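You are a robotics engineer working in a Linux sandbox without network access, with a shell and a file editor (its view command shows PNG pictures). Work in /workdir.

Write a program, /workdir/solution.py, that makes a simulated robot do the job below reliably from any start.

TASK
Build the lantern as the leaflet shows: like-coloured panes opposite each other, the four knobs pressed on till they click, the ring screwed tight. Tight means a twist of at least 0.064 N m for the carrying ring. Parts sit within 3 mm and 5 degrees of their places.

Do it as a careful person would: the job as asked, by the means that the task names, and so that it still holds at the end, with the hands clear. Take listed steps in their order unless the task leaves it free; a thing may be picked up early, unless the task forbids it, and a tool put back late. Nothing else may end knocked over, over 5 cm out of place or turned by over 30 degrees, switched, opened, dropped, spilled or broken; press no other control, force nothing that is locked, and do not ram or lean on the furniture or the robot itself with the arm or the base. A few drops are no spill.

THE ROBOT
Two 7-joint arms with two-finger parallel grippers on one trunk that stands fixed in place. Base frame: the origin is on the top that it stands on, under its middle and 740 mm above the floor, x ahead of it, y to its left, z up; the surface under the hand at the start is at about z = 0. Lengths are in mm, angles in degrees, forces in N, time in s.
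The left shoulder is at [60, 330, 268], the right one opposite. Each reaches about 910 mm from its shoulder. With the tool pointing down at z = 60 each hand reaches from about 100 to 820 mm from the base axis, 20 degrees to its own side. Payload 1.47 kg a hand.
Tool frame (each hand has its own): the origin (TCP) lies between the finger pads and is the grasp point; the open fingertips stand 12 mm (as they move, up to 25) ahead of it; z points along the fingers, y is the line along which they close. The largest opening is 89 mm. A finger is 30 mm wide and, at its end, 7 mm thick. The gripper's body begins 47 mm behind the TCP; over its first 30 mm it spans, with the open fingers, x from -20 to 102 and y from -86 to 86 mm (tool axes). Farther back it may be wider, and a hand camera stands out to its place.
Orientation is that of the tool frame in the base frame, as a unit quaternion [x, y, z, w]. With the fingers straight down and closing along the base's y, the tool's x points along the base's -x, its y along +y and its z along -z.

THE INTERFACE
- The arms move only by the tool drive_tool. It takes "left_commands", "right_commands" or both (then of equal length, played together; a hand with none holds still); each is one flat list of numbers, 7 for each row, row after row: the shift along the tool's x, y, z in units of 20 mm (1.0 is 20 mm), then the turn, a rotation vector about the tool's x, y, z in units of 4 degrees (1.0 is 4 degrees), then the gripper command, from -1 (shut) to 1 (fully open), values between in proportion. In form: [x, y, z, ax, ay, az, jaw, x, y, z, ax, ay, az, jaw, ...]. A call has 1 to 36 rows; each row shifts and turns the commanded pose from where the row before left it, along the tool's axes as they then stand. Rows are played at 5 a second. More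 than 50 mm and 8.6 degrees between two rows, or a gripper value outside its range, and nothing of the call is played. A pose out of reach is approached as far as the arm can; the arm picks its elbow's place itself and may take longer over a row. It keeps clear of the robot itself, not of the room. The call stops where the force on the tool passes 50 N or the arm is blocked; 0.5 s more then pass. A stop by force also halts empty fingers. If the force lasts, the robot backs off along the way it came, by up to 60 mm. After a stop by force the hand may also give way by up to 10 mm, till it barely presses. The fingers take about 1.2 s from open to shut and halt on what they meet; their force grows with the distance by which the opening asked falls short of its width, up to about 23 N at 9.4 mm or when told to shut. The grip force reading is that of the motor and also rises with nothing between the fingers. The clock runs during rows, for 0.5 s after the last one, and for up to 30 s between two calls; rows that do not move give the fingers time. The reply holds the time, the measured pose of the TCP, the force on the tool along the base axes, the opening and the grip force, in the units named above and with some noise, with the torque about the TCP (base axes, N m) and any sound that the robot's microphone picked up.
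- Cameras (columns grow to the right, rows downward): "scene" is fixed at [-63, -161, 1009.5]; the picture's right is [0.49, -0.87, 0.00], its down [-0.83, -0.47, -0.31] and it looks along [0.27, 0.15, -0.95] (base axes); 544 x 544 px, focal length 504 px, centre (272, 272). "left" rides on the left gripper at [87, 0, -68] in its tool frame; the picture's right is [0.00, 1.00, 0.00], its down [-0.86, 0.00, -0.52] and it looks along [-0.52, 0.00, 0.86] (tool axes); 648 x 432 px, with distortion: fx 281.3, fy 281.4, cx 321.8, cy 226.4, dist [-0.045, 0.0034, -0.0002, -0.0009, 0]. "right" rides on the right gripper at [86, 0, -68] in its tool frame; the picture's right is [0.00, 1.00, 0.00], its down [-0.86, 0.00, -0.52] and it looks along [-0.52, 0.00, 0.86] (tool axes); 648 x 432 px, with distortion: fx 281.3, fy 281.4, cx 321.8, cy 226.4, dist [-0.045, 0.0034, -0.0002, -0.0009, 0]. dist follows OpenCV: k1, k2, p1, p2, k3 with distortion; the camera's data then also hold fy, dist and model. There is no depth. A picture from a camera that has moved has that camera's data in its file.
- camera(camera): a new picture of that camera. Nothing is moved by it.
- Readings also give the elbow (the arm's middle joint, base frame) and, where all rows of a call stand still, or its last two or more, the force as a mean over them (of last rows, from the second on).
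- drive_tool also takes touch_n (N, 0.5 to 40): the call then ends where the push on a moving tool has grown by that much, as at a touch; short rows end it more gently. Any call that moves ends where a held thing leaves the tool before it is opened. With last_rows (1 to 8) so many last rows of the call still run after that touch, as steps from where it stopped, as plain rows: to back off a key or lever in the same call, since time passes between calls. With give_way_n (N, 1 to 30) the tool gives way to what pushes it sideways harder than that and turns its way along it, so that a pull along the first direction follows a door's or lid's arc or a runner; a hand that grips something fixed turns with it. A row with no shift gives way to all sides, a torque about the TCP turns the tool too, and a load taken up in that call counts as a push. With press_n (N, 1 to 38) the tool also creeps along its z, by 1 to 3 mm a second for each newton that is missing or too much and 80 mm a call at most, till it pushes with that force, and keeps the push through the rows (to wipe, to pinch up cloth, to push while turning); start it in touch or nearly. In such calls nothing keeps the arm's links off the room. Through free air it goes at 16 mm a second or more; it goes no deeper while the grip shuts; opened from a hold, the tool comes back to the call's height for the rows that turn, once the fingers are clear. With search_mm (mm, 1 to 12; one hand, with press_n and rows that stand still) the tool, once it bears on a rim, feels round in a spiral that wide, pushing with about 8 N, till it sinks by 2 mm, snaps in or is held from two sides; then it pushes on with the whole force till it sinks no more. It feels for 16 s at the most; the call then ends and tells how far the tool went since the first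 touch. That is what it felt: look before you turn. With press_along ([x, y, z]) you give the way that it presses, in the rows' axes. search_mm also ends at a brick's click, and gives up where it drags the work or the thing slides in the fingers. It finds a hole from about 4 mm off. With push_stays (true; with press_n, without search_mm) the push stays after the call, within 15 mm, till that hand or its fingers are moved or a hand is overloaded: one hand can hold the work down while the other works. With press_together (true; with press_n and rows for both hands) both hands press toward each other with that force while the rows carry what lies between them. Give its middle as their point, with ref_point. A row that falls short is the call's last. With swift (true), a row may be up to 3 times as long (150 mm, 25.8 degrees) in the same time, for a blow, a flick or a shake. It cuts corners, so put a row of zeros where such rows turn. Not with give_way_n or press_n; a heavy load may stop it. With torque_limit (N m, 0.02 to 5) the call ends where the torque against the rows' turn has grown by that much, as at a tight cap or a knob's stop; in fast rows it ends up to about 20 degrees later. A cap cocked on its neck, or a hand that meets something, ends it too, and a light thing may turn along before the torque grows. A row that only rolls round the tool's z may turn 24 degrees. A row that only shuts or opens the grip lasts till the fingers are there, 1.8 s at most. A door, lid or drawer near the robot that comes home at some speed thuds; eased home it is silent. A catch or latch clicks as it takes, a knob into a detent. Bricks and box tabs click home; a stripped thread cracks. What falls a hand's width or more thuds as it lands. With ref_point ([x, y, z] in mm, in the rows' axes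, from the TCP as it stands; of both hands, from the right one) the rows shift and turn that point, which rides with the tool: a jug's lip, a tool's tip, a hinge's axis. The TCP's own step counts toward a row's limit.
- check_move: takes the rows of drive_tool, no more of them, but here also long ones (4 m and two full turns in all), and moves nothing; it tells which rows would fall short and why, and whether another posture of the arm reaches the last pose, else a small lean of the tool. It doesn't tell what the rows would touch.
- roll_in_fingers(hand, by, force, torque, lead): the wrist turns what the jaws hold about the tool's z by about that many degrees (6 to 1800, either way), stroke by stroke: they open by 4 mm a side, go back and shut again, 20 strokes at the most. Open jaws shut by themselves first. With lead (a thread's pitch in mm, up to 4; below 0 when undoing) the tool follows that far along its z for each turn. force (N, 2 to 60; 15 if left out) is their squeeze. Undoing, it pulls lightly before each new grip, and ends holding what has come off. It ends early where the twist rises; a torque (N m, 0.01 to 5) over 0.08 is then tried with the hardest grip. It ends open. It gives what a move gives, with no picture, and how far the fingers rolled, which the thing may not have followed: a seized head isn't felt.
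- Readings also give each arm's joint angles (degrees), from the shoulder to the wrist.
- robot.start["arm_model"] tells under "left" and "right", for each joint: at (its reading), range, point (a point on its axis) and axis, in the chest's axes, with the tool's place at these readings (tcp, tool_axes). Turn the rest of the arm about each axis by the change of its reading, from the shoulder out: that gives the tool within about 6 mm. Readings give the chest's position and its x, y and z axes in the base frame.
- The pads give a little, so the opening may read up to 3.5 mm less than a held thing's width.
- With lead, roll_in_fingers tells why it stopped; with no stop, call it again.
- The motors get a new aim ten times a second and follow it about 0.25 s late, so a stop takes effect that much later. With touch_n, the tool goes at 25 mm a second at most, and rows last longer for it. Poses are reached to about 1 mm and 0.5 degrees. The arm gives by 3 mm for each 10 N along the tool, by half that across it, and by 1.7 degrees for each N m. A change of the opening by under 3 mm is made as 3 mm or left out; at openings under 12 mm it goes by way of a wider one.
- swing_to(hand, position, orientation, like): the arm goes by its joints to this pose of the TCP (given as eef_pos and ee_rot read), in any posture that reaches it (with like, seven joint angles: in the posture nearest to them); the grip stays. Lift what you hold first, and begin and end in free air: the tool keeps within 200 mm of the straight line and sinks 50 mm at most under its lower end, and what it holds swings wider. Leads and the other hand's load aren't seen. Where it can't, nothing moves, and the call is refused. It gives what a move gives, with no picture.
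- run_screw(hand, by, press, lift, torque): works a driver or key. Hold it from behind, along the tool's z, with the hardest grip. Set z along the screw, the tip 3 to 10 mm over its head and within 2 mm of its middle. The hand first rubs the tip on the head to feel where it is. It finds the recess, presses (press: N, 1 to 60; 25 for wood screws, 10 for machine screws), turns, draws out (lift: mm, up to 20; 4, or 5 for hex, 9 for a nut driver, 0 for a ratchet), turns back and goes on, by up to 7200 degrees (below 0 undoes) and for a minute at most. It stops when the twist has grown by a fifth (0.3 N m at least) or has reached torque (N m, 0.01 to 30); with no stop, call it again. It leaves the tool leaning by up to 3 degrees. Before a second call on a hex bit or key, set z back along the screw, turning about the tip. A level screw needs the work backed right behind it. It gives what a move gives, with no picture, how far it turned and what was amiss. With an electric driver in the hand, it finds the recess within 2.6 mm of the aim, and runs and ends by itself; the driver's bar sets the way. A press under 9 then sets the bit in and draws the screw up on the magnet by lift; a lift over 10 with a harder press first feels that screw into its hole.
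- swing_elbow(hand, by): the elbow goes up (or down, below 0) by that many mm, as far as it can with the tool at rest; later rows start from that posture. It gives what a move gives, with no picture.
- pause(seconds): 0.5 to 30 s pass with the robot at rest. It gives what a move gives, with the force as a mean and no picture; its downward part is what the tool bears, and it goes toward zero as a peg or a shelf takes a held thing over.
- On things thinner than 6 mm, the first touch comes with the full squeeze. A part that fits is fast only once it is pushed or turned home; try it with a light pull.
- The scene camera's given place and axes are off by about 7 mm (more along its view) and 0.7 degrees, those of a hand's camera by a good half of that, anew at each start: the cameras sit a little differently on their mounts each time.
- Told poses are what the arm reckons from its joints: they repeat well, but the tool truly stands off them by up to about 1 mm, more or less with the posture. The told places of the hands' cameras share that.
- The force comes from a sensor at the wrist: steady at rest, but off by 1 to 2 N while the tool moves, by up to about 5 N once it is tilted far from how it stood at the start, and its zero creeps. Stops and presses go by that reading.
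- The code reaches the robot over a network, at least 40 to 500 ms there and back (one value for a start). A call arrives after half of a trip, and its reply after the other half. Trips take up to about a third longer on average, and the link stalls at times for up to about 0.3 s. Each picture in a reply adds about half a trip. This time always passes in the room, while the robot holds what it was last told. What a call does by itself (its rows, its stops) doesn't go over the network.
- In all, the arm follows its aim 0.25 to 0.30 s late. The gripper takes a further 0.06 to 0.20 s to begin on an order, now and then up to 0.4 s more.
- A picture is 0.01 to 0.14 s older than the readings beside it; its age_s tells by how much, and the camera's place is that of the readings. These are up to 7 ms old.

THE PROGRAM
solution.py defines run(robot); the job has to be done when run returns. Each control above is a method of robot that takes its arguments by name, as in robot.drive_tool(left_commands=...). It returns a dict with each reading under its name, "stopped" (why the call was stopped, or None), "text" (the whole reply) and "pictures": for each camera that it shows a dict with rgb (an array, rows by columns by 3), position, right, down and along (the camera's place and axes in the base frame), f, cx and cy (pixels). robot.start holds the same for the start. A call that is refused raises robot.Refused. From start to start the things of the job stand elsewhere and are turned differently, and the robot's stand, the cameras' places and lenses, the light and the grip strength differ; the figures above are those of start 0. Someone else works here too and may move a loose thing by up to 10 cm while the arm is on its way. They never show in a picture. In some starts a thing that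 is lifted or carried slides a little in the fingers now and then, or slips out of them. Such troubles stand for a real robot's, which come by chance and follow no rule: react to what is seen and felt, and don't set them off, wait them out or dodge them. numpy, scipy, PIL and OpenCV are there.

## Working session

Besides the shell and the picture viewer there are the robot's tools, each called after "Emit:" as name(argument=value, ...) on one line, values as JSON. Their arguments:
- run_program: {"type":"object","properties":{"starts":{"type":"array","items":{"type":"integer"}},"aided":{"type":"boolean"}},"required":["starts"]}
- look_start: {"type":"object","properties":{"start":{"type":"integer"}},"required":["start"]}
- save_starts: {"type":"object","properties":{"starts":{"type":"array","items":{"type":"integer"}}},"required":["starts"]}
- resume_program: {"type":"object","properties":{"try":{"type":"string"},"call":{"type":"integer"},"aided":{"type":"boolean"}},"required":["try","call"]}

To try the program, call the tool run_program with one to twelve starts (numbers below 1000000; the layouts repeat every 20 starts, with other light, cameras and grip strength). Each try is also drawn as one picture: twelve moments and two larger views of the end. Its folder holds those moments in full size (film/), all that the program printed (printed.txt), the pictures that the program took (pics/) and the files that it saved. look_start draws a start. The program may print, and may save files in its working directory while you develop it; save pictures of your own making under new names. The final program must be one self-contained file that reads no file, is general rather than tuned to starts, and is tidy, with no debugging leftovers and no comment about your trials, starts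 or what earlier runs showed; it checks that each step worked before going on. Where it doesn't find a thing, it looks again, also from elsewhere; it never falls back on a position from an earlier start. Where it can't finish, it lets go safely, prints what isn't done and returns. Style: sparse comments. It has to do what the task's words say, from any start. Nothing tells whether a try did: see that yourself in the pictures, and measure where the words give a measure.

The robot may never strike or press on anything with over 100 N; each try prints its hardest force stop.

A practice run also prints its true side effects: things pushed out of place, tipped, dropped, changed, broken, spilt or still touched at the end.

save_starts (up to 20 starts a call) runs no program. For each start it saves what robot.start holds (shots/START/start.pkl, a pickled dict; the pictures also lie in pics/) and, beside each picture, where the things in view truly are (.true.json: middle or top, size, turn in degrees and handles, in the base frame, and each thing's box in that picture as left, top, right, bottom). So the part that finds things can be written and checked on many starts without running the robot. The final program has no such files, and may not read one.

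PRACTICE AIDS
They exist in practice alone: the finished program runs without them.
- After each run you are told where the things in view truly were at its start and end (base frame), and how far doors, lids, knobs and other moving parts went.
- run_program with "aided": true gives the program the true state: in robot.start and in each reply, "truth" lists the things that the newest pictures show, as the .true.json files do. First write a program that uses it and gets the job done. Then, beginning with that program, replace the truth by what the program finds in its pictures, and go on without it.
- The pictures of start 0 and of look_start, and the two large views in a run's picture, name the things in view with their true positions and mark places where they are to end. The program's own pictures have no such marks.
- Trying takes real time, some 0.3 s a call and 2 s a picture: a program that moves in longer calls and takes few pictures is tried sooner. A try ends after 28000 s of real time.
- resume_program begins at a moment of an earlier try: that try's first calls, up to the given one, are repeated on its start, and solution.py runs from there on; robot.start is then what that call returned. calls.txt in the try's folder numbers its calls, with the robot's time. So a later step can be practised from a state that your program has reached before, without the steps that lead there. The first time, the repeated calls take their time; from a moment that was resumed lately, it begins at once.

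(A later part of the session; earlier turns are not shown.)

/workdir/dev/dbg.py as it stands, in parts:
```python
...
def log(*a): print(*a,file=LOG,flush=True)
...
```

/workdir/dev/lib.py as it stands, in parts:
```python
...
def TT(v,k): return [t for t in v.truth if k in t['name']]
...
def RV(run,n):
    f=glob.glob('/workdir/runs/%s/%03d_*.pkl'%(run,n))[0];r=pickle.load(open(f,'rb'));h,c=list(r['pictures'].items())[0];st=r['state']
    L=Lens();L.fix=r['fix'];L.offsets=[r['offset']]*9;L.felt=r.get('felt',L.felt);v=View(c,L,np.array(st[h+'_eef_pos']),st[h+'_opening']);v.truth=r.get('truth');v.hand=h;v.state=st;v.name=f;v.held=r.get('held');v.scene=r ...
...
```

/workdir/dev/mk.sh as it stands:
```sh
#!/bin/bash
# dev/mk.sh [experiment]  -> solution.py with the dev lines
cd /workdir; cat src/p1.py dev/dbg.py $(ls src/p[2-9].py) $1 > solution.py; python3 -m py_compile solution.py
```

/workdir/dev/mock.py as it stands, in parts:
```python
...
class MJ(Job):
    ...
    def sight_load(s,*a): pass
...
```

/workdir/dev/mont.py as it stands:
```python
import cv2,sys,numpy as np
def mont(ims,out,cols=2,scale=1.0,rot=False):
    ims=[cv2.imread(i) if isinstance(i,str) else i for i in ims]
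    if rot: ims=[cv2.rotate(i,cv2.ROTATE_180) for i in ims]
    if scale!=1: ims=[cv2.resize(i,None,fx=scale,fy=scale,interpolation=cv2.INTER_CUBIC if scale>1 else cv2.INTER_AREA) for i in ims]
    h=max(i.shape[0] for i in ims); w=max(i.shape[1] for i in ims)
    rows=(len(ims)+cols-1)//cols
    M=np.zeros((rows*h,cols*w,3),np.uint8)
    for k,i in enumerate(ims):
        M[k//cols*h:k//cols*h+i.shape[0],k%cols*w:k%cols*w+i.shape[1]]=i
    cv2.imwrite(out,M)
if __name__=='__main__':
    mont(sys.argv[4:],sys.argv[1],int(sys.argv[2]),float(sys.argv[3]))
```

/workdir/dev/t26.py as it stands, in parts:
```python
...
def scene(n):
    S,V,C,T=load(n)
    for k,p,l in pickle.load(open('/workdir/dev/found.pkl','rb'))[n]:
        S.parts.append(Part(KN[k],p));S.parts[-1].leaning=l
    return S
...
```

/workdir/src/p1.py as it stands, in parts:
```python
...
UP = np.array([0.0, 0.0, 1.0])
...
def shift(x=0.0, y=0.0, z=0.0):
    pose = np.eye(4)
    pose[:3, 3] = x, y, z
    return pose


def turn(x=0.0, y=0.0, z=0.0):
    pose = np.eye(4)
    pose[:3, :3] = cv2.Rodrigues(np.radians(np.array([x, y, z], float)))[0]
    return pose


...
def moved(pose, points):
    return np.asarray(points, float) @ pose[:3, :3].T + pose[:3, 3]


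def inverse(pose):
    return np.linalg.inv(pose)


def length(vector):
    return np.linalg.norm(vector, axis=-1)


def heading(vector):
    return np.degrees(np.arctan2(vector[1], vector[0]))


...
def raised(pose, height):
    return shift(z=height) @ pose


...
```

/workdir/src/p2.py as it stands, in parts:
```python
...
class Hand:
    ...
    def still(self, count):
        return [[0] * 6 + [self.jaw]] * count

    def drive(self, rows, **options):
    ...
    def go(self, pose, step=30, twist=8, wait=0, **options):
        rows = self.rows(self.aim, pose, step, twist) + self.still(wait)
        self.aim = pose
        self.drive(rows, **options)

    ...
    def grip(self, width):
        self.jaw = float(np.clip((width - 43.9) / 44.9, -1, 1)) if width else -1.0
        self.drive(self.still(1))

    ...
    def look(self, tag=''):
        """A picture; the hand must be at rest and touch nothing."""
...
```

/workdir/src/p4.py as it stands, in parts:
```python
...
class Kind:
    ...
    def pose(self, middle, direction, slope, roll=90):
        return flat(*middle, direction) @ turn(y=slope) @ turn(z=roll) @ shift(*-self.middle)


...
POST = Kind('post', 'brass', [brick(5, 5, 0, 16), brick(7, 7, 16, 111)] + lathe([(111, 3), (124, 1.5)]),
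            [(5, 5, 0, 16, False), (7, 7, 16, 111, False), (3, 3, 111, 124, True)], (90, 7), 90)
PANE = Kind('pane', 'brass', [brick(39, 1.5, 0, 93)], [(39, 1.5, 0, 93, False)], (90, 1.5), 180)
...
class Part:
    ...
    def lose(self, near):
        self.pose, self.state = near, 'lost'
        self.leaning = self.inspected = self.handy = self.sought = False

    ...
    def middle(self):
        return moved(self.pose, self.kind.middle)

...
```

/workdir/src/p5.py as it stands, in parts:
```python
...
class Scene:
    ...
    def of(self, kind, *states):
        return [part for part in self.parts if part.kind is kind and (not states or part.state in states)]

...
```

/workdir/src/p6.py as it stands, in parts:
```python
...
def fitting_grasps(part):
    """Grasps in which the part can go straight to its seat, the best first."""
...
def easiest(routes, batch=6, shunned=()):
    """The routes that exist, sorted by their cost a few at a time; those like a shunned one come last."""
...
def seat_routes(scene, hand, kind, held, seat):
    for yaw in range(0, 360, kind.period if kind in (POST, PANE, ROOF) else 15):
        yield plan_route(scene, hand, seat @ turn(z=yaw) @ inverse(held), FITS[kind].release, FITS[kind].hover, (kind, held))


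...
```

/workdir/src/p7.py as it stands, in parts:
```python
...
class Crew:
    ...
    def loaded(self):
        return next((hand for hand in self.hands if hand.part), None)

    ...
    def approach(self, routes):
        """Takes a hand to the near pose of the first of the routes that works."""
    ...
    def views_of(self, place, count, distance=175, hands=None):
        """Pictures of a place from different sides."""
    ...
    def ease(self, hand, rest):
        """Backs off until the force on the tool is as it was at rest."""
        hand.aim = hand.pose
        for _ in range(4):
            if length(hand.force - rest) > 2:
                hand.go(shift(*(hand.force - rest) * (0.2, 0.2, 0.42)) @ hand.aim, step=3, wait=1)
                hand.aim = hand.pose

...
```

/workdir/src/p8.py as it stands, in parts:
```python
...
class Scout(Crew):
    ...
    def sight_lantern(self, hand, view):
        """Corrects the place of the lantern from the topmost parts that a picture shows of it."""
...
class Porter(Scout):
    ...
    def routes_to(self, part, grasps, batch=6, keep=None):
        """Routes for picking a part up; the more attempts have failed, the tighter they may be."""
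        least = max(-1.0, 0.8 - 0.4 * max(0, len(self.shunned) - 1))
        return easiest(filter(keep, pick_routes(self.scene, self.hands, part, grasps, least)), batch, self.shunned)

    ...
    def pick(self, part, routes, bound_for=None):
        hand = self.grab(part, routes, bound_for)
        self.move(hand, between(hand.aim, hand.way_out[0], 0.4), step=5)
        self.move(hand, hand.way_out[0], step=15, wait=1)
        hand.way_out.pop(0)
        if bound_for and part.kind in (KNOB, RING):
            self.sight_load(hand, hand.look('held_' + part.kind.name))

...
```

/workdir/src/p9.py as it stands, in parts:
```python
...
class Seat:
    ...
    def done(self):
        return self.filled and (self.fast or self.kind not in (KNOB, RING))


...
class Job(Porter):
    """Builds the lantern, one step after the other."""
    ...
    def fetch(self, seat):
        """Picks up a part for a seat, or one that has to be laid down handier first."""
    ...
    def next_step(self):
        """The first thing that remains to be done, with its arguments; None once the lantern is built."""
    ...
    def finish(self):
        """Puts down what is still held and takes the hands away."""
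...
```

View /workdir/pics/m.png

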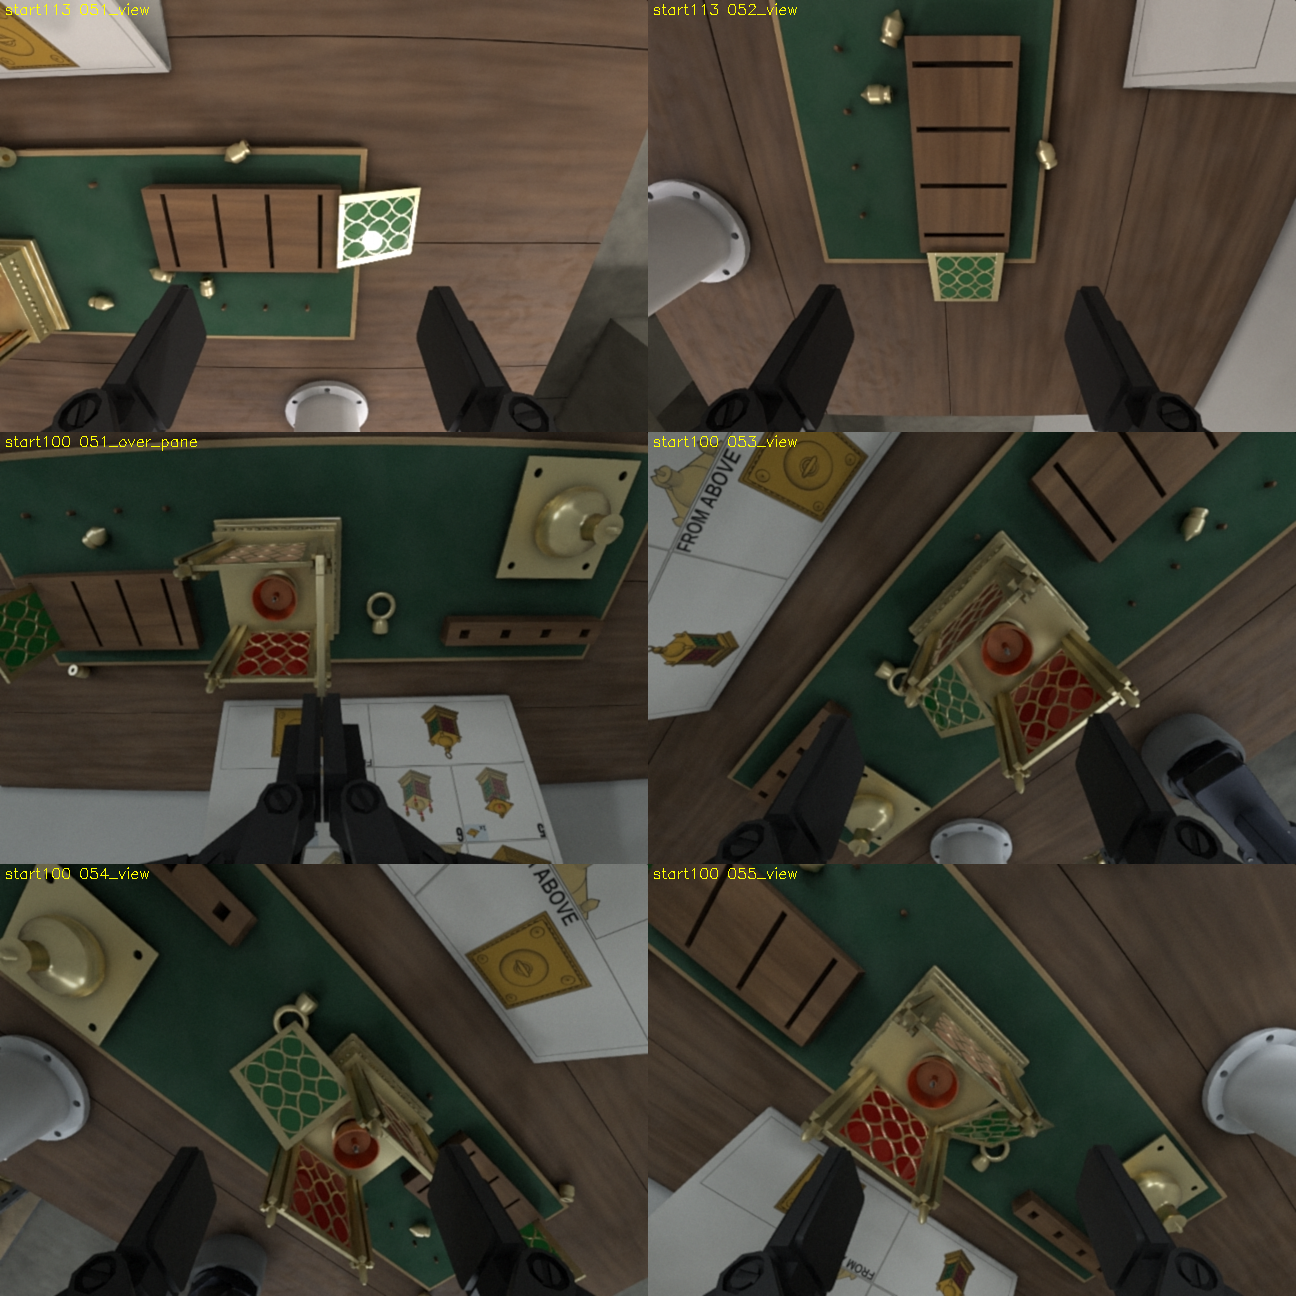

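```bash
cd /workdir; cat > dev/t55.py <<'E'
import sys;sys.path.insert(0,'/workdir/dev')
from lib import *
ims=[]
for n in (45,46,47,48): 
    v=RV('022_start117',n);ims.append(v.rgb[:,:,::-1].copy())
top=np.vstack([np.hstack(ims[:2]),np.hstack(ims[2:])])
v=RV('022_start113',51);print(TT(v,'pane'))
a=cv2.resize(v.rgb[175:280,325:430,::-1],(432,432),interpolation=cv2.INTER_CUBIC)
v=RV('022_start100',54);print(TT(v,'pane'))
b=cv2.resize(v.rgb[150:300,215:365,::-1],(432,432),interpolation=cv2.INTER_CUBIC)
v=RV('022_start100',55)
c=cv2.resize(v.rgb[200:340,150:290,::-1],(432,432),interpolation=cv2.INTER_CUBIC)
cv2.imwrite('pics/m.png',np.vstack([top,np.hstack([a,b,c])]))
E
python3 dev/t55.py
```

```text
[{'name': 'red jali pane', 'centre': [248.0, 68.0, 97.0], 'size': [78.0, 3.0, 93.0], 'yaw': 90.0, 'tilt': 0, 'foot_top_z': [50.0, 143.0]}, {'name': 'green jali pane', 'centre': [292.0, 109.0, 97.0], 'size': [78.0, 3.0, 93.0], 'yaw': -1.0, 'tilt': 0, 'foot_top_z': [50.0, 143.0]}, {'name': 'red jali pane', 'centre': [335.0, 66.0, 97.0], 'size': [78.0, 3.0, 93.0], 'yaw': 90.0, 'tilt': 0, 'foot_top_z': [50.0, 143.0]}, {'name': 'green jali pane', 'centre': [372.0, -380.0, 18.0], 'size': [78.0, 3.0, 93.0], 'yaw': 0.0, 'tilt': 111, 'foot_top_z': [-1.0, 37.0]}]
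[{'name': 'red jali pane', 'centre': [247.0, 55.0, 97.0], 'size': [78.0, 3.0, 93.0], 'yaw': 91.0, 'tilt': 1, 'foot_top_z': [50.0, 143.0]}, {'name': 'green jali pane', 'centre': [290.0, 134.0, 53.0], 'size': [78.0, 3.0, 93.0], 'yaw': 169.0, 'tilt': 55, 'foot_top_z': [14.0, 93.0]}, {'name': 'red jali pane', 'centre': [335.0, 55.0, 97.0], 'size': [78.0, 3.0, 93.0], 'yaw': 89.0, 'tilt': 0, 'foot_top_z': [50.0, 143.0]}, {'name': 'green jali pane', 'centre': [321.0, -217.0, 63.0], 'size': [78.0, 3.0, 93.0], 'yaw': 0.0, 'tilt': 3, 'foot_top_z': [16.0, 109.0]}]
```

View /workdir/pics/m.png

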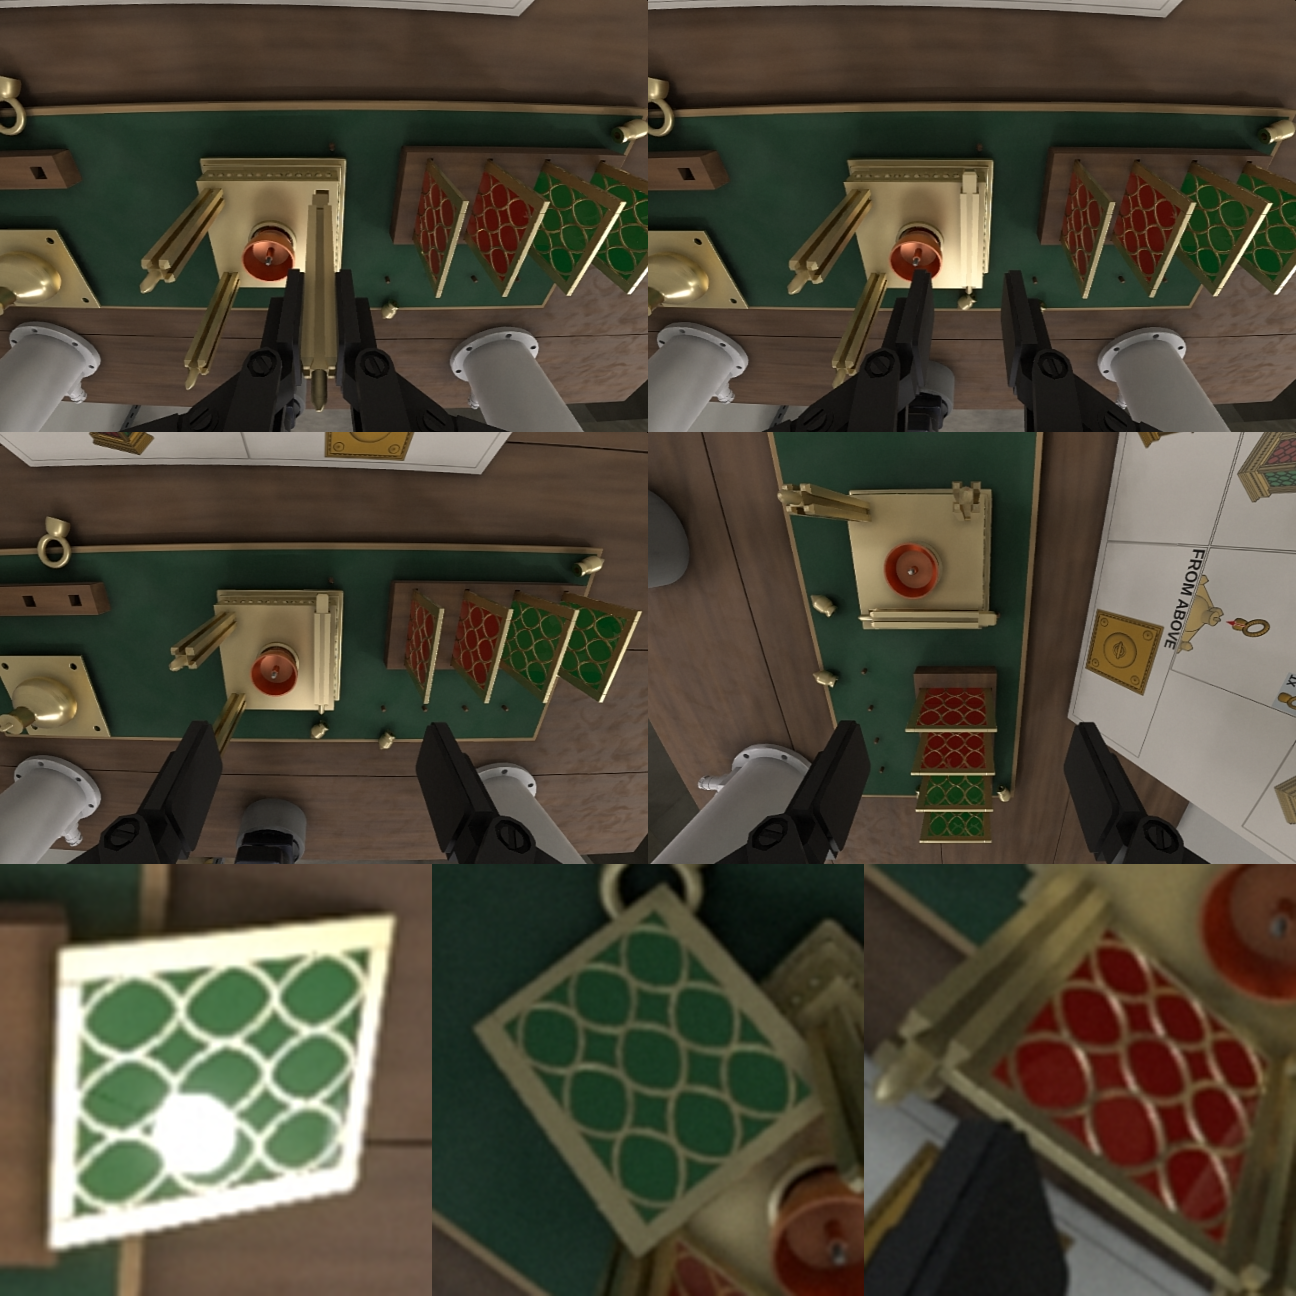

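```bash
cd /workdir; awk 'NR>=296 && NR<=456' runs/022_start117/log.txt | grep -vE "^  pic" | sed 's/; the commanded.*//; s/stopped in row/row/; s/(left hand)//; s/(right hand)//; s/{.touch_n.: 7}//' | cut -c1-150 | sed -n '1,75p;128,165p'
```

```text
  342.8 l [340.   15.8 182. ] e [-0.1  1.1 -0.4] F [-0.2  0.1 -0.6] Tz -0.01 op 32.3 
  fitted post at [340.   14.4  96. ] tilt 0 dir 0 TRUE d [ 0.  -0.6  0. ] tilt 0 yaw -90.0
  verify [ 0.4 -0.3  0.1] tilt 0.0 matched 0.44
STEP fetch post @343
 route left cost 0.4 (353.6 223.5 116.0 | yaw 90.7 tilt 180.0 dir 30) [ 20. -33.  -0. 135.   0.  78. 111.]
  346.8 l [353.1 224.3 179.8] e [-0.5  0.8 -0.2] F [-0.1 -0.1 -0.4] Tz 0.0 op 32.8 
  sight post (353.4 224.0 15.5 | yaw 90.7 tilt 0.0 dir -119) matched 0.79
  racked post at [353.4 224.   77.5] tilt 0 dir -119 TRUE d [ 0.4 -1.  -0.5] tilt 0 yaw -89.0
  348.0 l [353.2 223.9 179.9] e [-0.1 -0.1 -0.1] F [-0.1  0.1 -0.5] Tz -0.01 op 32.8 
  349.1 l [352.9 225.  158.4] e [-0.4  1.   0.8] F [-0.3  0.  -0.1] Tz 0.0 op 32.3 
  352.0 l [353.2 224.6 116.3] e [-0.1  0.6  0.3] F [-0.2  0.1 -0.3] Tz -0.01 op 32.3 {'touch_n': 5}
  353.6 l [353.1 224.6 116.4] e [-0.2  0.6  0.4] F [0.  0.1 0. ] Tz 0.0 op 14.1 
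  354.5 l [353.1 224.6 116.4] e [-0.2  0.6  0.4] F [ 0.1  0.3 -0.1] Tz -0.01 op 14.1 
  356.4 l [353.2 224.5 142.3] e [-0.1  0.5  0.7] F [ 0.2  0.2 -1.7] Tz -0.01 op 14.1 
  357.9 l [353.2 224.9 180.3] e [-0.1  0.9  0.3] F [-0.2  0.2 -1.8] Tz -0.01 op 14.1 
STEP mount post @358
 route left cost 0.4 (254.3 14.9 134.4 | yaw 90.1 tilt 179.8 dir -177) [ 58. -21.  -0. 126.   0.  75. 148.]
  360.7 l [254.3  15.4 183.2] e [-0.   0.5  0.8] F [-0.3  0.3 -1.6] Tz -0.01 op 14.1 
  load post [-0.   0.1  0.1] [ 0. -0. -0.] q 0.61
  held post at [254.2  14.3 144.6] tilt 0 dir -22 TRUE d [ 0.2 -1.7 -0.4] tilt 0 yaw -90.0
  lantern [-0.2  0.3 -0.5] -0.1 matched 0.76 1
  362.0 l [254.3  15.8 182.7] e [0.2 0.6 0.2] F [-0.2  0.3 -1.8] Tz -0.01 op 14.1 
  363.9 l [254.2  15.7 154.8] e [0.1 0.5 0.3] F [-0.2  0.2 -1.6] Tz -0.01 op 14.1 
  365.7 l [254.2  15.6 143.8] e [ 0.1  0.4 -0.7] F [-0.1  0.  -1.7] Tz 0.0 op 14.1 
  367.7 l [254.3  14.3 134.2] e [ 0.2 -0.9  7.7] F [ 0.2 -0.1 -0.6] Tz 0.0 op 14.1  row 6 : touch
  probe 0.0 0.0 short by -0.3 [ 0.4 -0.4  1.2]
  369.0 l [253.7  15.1 134.2] e [-0.6  0.8  0. ] F [-0.4  0.1 -0.3] Tz -0.01 op 32.3 
  370.6 l [254.1  15.7 158.9] e [-0.1  0.9 -0.3] F [-0.4  0.4 -0.6] Tz -0.01 op 32.8 
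  371.7 l [253.9  15.9 182.9] e [-0.2  0.7  0.4] F [-0.1  0.3 -0.5] Tz 0.0 op 32.8 
  fitted post at [253.9  14.6  96. ] tilt 0 dir 0 TRUE d [-0.1  0.6  0. ] tilt 0 yaw -90.0
  verify [-0.  -3.1 -0.1] tilt 0.0 matched 0.62
STEP fetch post @372
 route left cost 0.7 (352.9 273.5 116.0 | yaw 90.7 tilt 180.0 dir 30) [ 11. -36.  -0. 137.   0.  79. 102.]
  375.5 l [351.8 274.4 179.2] e [-1.1  0.9 -0.8] F [-0.3  0.2 -0.5] Tz -0.01 op 32.3 
  sight post (352.7 274.1 15.7 | yaw 90.4 tilt 0.0 dir -135) matched 0.73
  racked post at [352.7 274.1  77.7] tilt 0 dir -135 TRUE d [-0.3 -0.9 -0.3] tilt 0 yaw -89.0
  376.8 l [353.  274.8 180.3] e [0.3 0.7 0.3] F [-0.3  0.1 -0.4] Tz -0.02 op 32.3 
  377.9 l [352.6 275.1 157.7] e [-0.1  1.   0.1] F [-0.1  0.3 -0.4] Tz -0.01 op 32.3 
  380.8 l [352.2 274.9 115.3] e [-0.5  0.8 -0.7] F [-0.2  0.2 -0.2] Tz -0.01 op 32.3 {'touch_n': 5}
  382.5 l [352.2 274.9 115.3] e [-0.5  0.8 -0.7] F [-0.3  0.3 -0.2] Tz 0.0 op 14.1 
  383.4 l [352.2 274.9 115.3] e [-0.5  0.8 -0.7] F [-0.3  0.2 -0.3] Tz -0.01 op 14.1 
  385.4 l [352.4 274.9 141.2] e [-0.3  0.8 -0.4] F [-0.2  0.2 -1.9] Tz -0.01 op 14.1 
  387.0 l [352.8 274.6 179.8] e [ 0.1  0.5 -0.2] F [-0.3  0.3 -1.6] Tz -0.01 op 14.1 
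STEP mount post @387
 route left cost 0.5 (339.9 -70.7 133.3 | yaw 89.7 tilt 179.8 dir 93) [ 55.   2.   0. 103.  -0.  75. 145.]
  388.6 l [352.8 274.2 297.6] e [-0.1  0.7 -0.4] F [-0.4  0.4 -2.3] Tz 0.01 op 14.1 
  391.1 l [340.5 -70.2 297.5] e [0.6 0.5 0.2] F [-0.3  0.2 -1.7] Tz -0.02 op 14.1 {'swing': [55.0, 2.0, 0.0, 103.0, -0.0, 75.0, 145.0]}
  393.8 l [340.  -71.3 181.6] e [ 0.1 -0.6  0.3] F [-0.4  0.2 -1.7] Tz -0.02 op 14.1 
  load post [-0.  -0.   0.3] [-0. -0.  0.] q 0.84
  held post at [340.1 -72.5 143.7] tilt 0 dir 172 TRUE d [ 0.1 -1.5 -0.3] tilt 0 yaw -90.0
  lantern [ 0.2  0.4 -0.3] 0.1 matched 0.75 1
  395.2 l [340.1 -69.2 182. ] e [-0.2  1.   0.4] F [-0.3  0.3 -1.7] Tz -0.02 op 14.1 
  397.1 l [340.1 -69.1 153.3] e [-0.2  1.1 -0.3] F [-0.3  0.3 -1.7] Tz -0.01 op 14.1 
  399.0 l [340.3 -69.7 148.8] e [0.  0.5 5.2] F [-0.2  0.2 -0.2] Tz -0.01 op 14.1  row 5 : touch
  probe 0.0 0.0 short by 15.2 [ 0.1 -0.1  1.5]
  400.1 l [339.7 -69.2 154.3] e [-0.6  0.5  0.7] F [-0.3  0.3 -1.8] Tz -0.02 op 14.1 
  401.1 l [340.2 -67.8 153.7] e [-0.1  0.1  0.1] F [-0.5  0.3 -1.7] Tz -0.01 op 14.1 
  403.0 l [340.3 -67.3 149. ] e [0.  0.6 5.4] F [-0.6  0.1 -0.1] Tz -0.01 op 14.1  row 5 : touch
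  probe 2.3 0.0 short by 15.4 [-0.3 -0.2  1.6]
  403.9 l [340.  -67.4 152.9] e [-0.3 -0.1 -0.1] F [-0.3  0.4 -1.9] Tz -0.01 op 14.1 
  405.1 l [340.2 -72.6 152.6] e [-0.  -0.1 -0.4] F [-0.5  0.6 -1.8] Tz -0.01 op 14.1 
  407.0 l [340.1 -73.5 148.7] e [-0.1 -1.   5.1] F [-0.7  0.3 -0.2] Tz -0.01 op 14.1  row 5 : touch
  probe -2.3 0.0 short by 15.1 [-0.4  0.   1.5]
  407.9 l [339.8 -72.9 152.6] e [-0.3  0.6 -0.1] F [-0.4  0.3 -1.7] Tz -0.01 op 14.1 
  408.9 l [337.8 -70.7 152.9] e [-0.5  0.6  0.2] F [-0.4  0.3 -1.7] Tz -0.01 op 14.1 
  410.8 l [338.3 -71.4 149.1] e [ 0.  -0.1  5.5] F [-0.5  0.7  0.1] Tz -0.01 op 14.1  row 5 : touch
  probe -1.2 -2.0 short by 15.5 [-0.2  0.4  1.8]
  411.8 l [339.  -70.2 152.8] e [ 0.7  1.2 -0.3] F [-0.5  0.4 -1.8] Tz -0.01 op 14.1 
  412.8 l [342.  -67.9 152.9] e [-0.2  1.2 -0.2] F [-0.6  0.4 -1.8] Tz 0.0 op 14.1 
  414.6 l [341.6 -68.5 148.9] e [-0.6  0.6  5.3] F [-0.4  0.1  0. ] Tz -0.01 op 14.1  row 5 : touch
  probe 1.2 2.0 short by 15.3 [-0.1 -0.2  1.7]
  415.6 l [341.7 -68.2 152.6] e [ 0.1  0.3 -0.3] F [-0.3  0.3 -1.7] Tz -0.02 op 14.1 
  416.5 l [338.7 -68.3 152.8] e [ 0.4  0.7 -0.1] F [-0.3  0.1 -1.8] Tz -0.01 op 14.1 
  418.3 l [338.4 -68.4 148.8] e [0.1 0.6 5.2] F [-0.4  0.1 -0.3] Tz -0.01 op 14.1  row 5 : touch
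  probe 1.2 -2.0 short by 15.2 [-0.1 -0.2  1.4]
  load post [  0.   -0.1 -10.2] [-0. -0.  0.] q 0.33
  held post at [338.8 -70.9 143.9] tilt 0 dir -25 TRUE d [-4.2  0.1 -1.1] tilt 11 yaw 180.0
  lantern [ 0.5 -0.7 -0.2] 0.2 matched 0.61 1
  472.0 l [342.7 -71.6 182.2] e [ 1.1 -0.   0.6] F [-0.3  0.5 -1.8] Tz -0.02 op 14.1 
  474.0 l [343.4 -71.6 153.5] e [ 1.8 -0.  -0.1] F [-0.2  0.4 -1.4] Tz -0.01 op 14.1 
  475.8 l [343.5 -71.8 143.6] e [ 1.9 -0.2  0. ] F [ 0.3  0.5 -1.6] Tz -0.01 op 14.1 
  477.8 l [343.5 -72.3 132.3] e [ 1.9 -0.7  6.7] F [0.  0.4 0.2] Tz -0.01 op 14.1  row 6 : touch
  probe 0.0 0.0 short by -1.3 [ 0.3 -0.1  2. ]
  479.1 l [343.5 -72.3 132.2] e [ 0.   0.  -0.1] F [-0.5  0.5 -0.3] Tz -0.01 op 32.8 
  480.6 l [342.5 -71.3 156.9] e [-0.1  0.6 -0.4] F [-0.4  0.5 -0.3] Tz -0.01 op 32.8 
  481.7 l [341.2 -71.3 181.7] e [-0.4  0.3  0.1] F [-0.3  0.4 -0.2] Tz -0.01 op 32.8 
  fitted post at [340.9 -71.5  96. ] tilt 0 dir 0 TRUE d [36.9  0.5 39. ] tilt 90 yaw -21.0
  verify [-3.8 -3.6  0.3] tilt 0.0 matched 0.33
 route left cost 0.1 (323.7 -71.5 216.5 | yaw -0.0 tilt 172.0 dir -0) [ 60.  -1.   0. 119.  -8.  58.  64.]
  484.3 l [324.7 -71.4 216.3] e [ 1.   0.1 -0.2] F [-0.2  0.7 -0.4] Tz -0.02 op 32.8 
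  486.0 l [324.8 -71.5 216.1] e [ 1.1  0.  -0.4] F [-0.3  0.7 -0.4] Tz -0.03 op 88.8 
 route left cost 1.0 (340.9 -88.7 216.5 | yaw 90.0 tilt 172.0 dir 90) [ 58.  12.  -0. 101.  -4.  74. 150.]
  490.0 l [341.6 -89.4 217.1] e [ 0.7 -0.7  0.6] F [-0.2  0.3 -0.2] Tz -0.01 op 88.8 
  fitted post at [340.9 -71.5  96. ] tilt 0 dir 0 TRUE d [36.9  0.5 39. ] tilt 90 yaw -21.0
  verify [ 1.  -1.6 -0.1] tilt 0.0 matched 0.29
  fitted post at [340.9 -71.5  96. ] tilt 0 dir 0 TRUE d [36.9  0.5 39. ] tilt 90 yaw -21.0
  verify [-1.8 -0.1  0. ] tilt 0.0 matched 0.12
FAILED the post is not in its seat
STEP search post @490
```

```bash
cd /workdir; cat dev/t49.py; cat dev/res.py; sed -n 1,5p runs/022_start117/calls.txt; ls runs/022_start117 | grep -v pkl; cat runs/022_start117/printed.txt | tail -5
```

```text
exec(open('/workdir/dev/lib.py').read())
for f in sorted(glob.glob('runs/01[5-9]_start*/*_over_post.pkl')+glob.glob('runs/02*_start*/*_over_post.pkl')):
    run=f.split('/')[1];v=RV(run,int(os.path.basename(f)[:3]))
    if not v.truth or not TT(v,'plinth'): continue
    p=v.tool@v.held
    t=min(TT(v,'post'),key=lambda t:length(moved(p,POST.middle)-t['centre']));pl=TT(v,'plinth')[0]
    so=min(moved(flat(*pl['centre'],pl['yaw']),[(43*i,43*j,0) for i,j in CORNERS]),key=lambda s:length(s[:2]-t['centre'][:2]))
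    L=open('runs/'+run+'/log.txt').read().split('pic '+os.path.basename(f)[:-4])[1].split('STEP')[0].split('\n')
    pr=[i for i,l in enumerate(L) if l.startswith('  probe')]
    if not pr: continue
    pos=lambda l:np.array(re.search(r'\[(.*?)\]',l).group(1).split(),float)
    R=v.tool[:2,:2]
    es=[((np.array(t['centre'])-v.tool[:3,3]+pos(L[i-(1 if 'row' in L[i-1] and k<len(pr)-1 else 2)]))[:2]-so[:2])@R for k,i in enumerate(pr)]
    inh=(moved(p,POST.middle)-t['centre'])[:2]@R
    dy=(t['yaw']-pl['yaw']+45)%90-45
    print(f[5:20],len(pr),'inhand',inh.round(1),'dyaw',dy,'tilt',t['tilt'],'first',es[0].round(1),'last',es[-1].round(1) if len(pr)>1 else '', 'min %.1f'%min(length(e) for e in es) if len(pr)>1 else '')

import glob
def restore(robot,run,n):
    J=Job(robot);K={k.name:k for k in (KNOB,RING,BURNER,POST,PANE,ROOF,PLINTH)};S=J.scene
    for f in sorted(glob.glob('/workdir/runs/%s/*.pkl'%run))[:n]:
        r=pickle.load(open(f,'rb'));h=J.hands[list(r['pictures'])[0]=='right'];h.lens.fix=r['fix'];h.lens.offsets=[r['offset']]*9;h.lens.felt=r['felt']
    S.tray,S.leaflet=r['scene']['tray'],r['scene']['leaflet']
    for k,p,s,l,red in r['scene']['parts']:
        S.parts.append(Part(K[k],p,state=s));S.parts[-1].leaning=l;S.parts[-1].red=red
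        if s=='held': h.part,h.held=S.parts[-1],r['held']
    J.plinth=S.of(PLINTH)[0];J.site=J.plinth.pose
    for h in J.hands:
        h.parked=abs(h.pose[1,3])>530
        if h.pose[2,3]<250: h.way_out=[raised(h.pose,20),raised(h.pose,300-h.pose[2,3])]
    return J
1 0.1 s camera
2 2.0 s drive_tool
3 2.2 s camera
4 2.9 s camera
5 4.8 s drive_tool
calls.txt
film
film.png
log.txt
pics
printed.txt
solution.py
Not done: post, pane, roof, knob, ring (the post does not go into its seat).
```

```bash
cd /workdir; cp -r src src_ctx9; cat > dev/e_drop.py <<'E'

def until(job, done):
    for _ in range(30):
        if done(): return
        step = job.next_step()
        log('STEP', step[0].__name__)
        try: step[0](*step[1:])
        except Failed as e:
            log('FAILED', e); job.shunned += [job.route] * bool(job.route)

def truth_of(view, name, near):
    T = [t for t in view.truth if name in t['name']]
    return min(T, key=lambda t: length(np.array(t['centre']) - near))

def run(robot):
    job = Job(robot)
    until(job, lambda: job.surveyed and job.plinth.state == 'fitted')
    rng = np.random.default_rng(int(abs(job.scene.tray[1, 3]) * 1000))
    seat = job.seats[1]
    job.fetch(seat); hand = job.loaded(); part = hand.part
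    route = job.approach(easiest(seat_routes(job.scene, hand, POST, hand.held, job.plinth.pose @ seat.pose), 12))
    place = seat.pose @ turn(z=heading((inverse(job.plinth.pose @ seat.pose) @ route.goal @ hand.held)[:3, 0]))
    view = hand.look('over_post'); job.sight_load(hand, view); job.sight_lantern(hand, view)
    goal = job.plinth.pose @ place @ inverse(hand.held)
    hand.way_out.insert(0, raised(goal, 48))
    for k, (r, a) in enumerate(((2.2, 0), (2.2, 90), (3, 200), (3.5, 300), (4.5, rng.uniform(0, 360)))):
        off = goal @ shift(r * np.cos(np.radians(a)), r * np.sin(np.radians(a)))
        hand.go(raised(off, 22), step=10, wait=1); rest = hand.force
        hand.go(raised(off, 10), step=2, touch_n=4)
        log('TRIAL', r, a, 'short %.1f' % (hand.pose[2, 3] - goal[2, 3]))
        if hand.stopped:
            hand.look('touch')
            hand.drive(hand.still(3), press_n=10, search_mm=(5, 8)[k % 2], press_along=(-UP @ hand.pose[:3, :3]).tolist())
            log('SEARCHED short %.1f' % (hand.pose[2, 3] - goal[2, 3]), (inverse(goal) @ hand.pose)[:2, 3], hand.force - rest)
            job.ease(hand, rest)
        short = hand.pose[2, 3] - goal[2, 3]
        hand.go(raised(hand.aim, 30 - short), step=5, wait=1)
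        v = hand.look('after'); t = truth_of(v, 'post', hand.pose[:3, 3]); log('AFTER', t['tilt'], moved(v.tool @ hand.held, POST.middle) - t['centre'])
        if t['tilt'] > 3: break
    hand.go(raised(goal, 48)); hand.way_out.pop(0)
    for k, kind in enumerate((POST, PANE, POST, PANE)):
        try:
            if k:
                part = job.scene.of(kind, 'racked')[rng.integers(len(job.scene.of(kind, 'racked')))]
                job.pick(part, job.routes_to(part, fitting_grasps(part)), seat); hand = job.loaded()
                hand.go(shift(*rng.uniform(-6, 6, 2), rng.uniform(-25, 0) if k < 2 + rng.integers(2) else rng.uniform(0, 120)) @ hand.aim)
            else:
                route = job.approach(easiest(seat_routes(job.scene, hand, POST, hand.held, part.home), 4))
                hand.go(shift(*rng.uniform(-6, 6, 2), rng.uniform(-20, 60)) @ hand.aim)
            part.lose(hand.pose @ hand.held); hand.part = None
            hand.grip(24); hand.go(raised(hand.aim, 30), wait=8)
            place = np.r_[part.middle[:2], 20]
            log('DROP', kind.name, part.middle)
            views = job.views_of(place, 3, 290)
            known = [p.middle for p in job.scene.of(kind, 'racked')] + getattr(job, 'fallen', [])
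            T = [t for v in views for t in v.truth if kind.name in t['name'] and min(length(t['centre'] - m) for m in known) > 8]
            log('FELL', kind.name, views[0].name, T[:1])
            if T:
                job.fallen = getattr(job, 'fallen', []) + [np.array(T[0]['centre'])]
                job.views_of(np.array(T[0]['centre']), 2, 190)
        except Failed as e:
            log('FAILED', e)
    job.finish()
E
bash dev/mk.sh dev/e_drop.py
```

```text
(no output)
```

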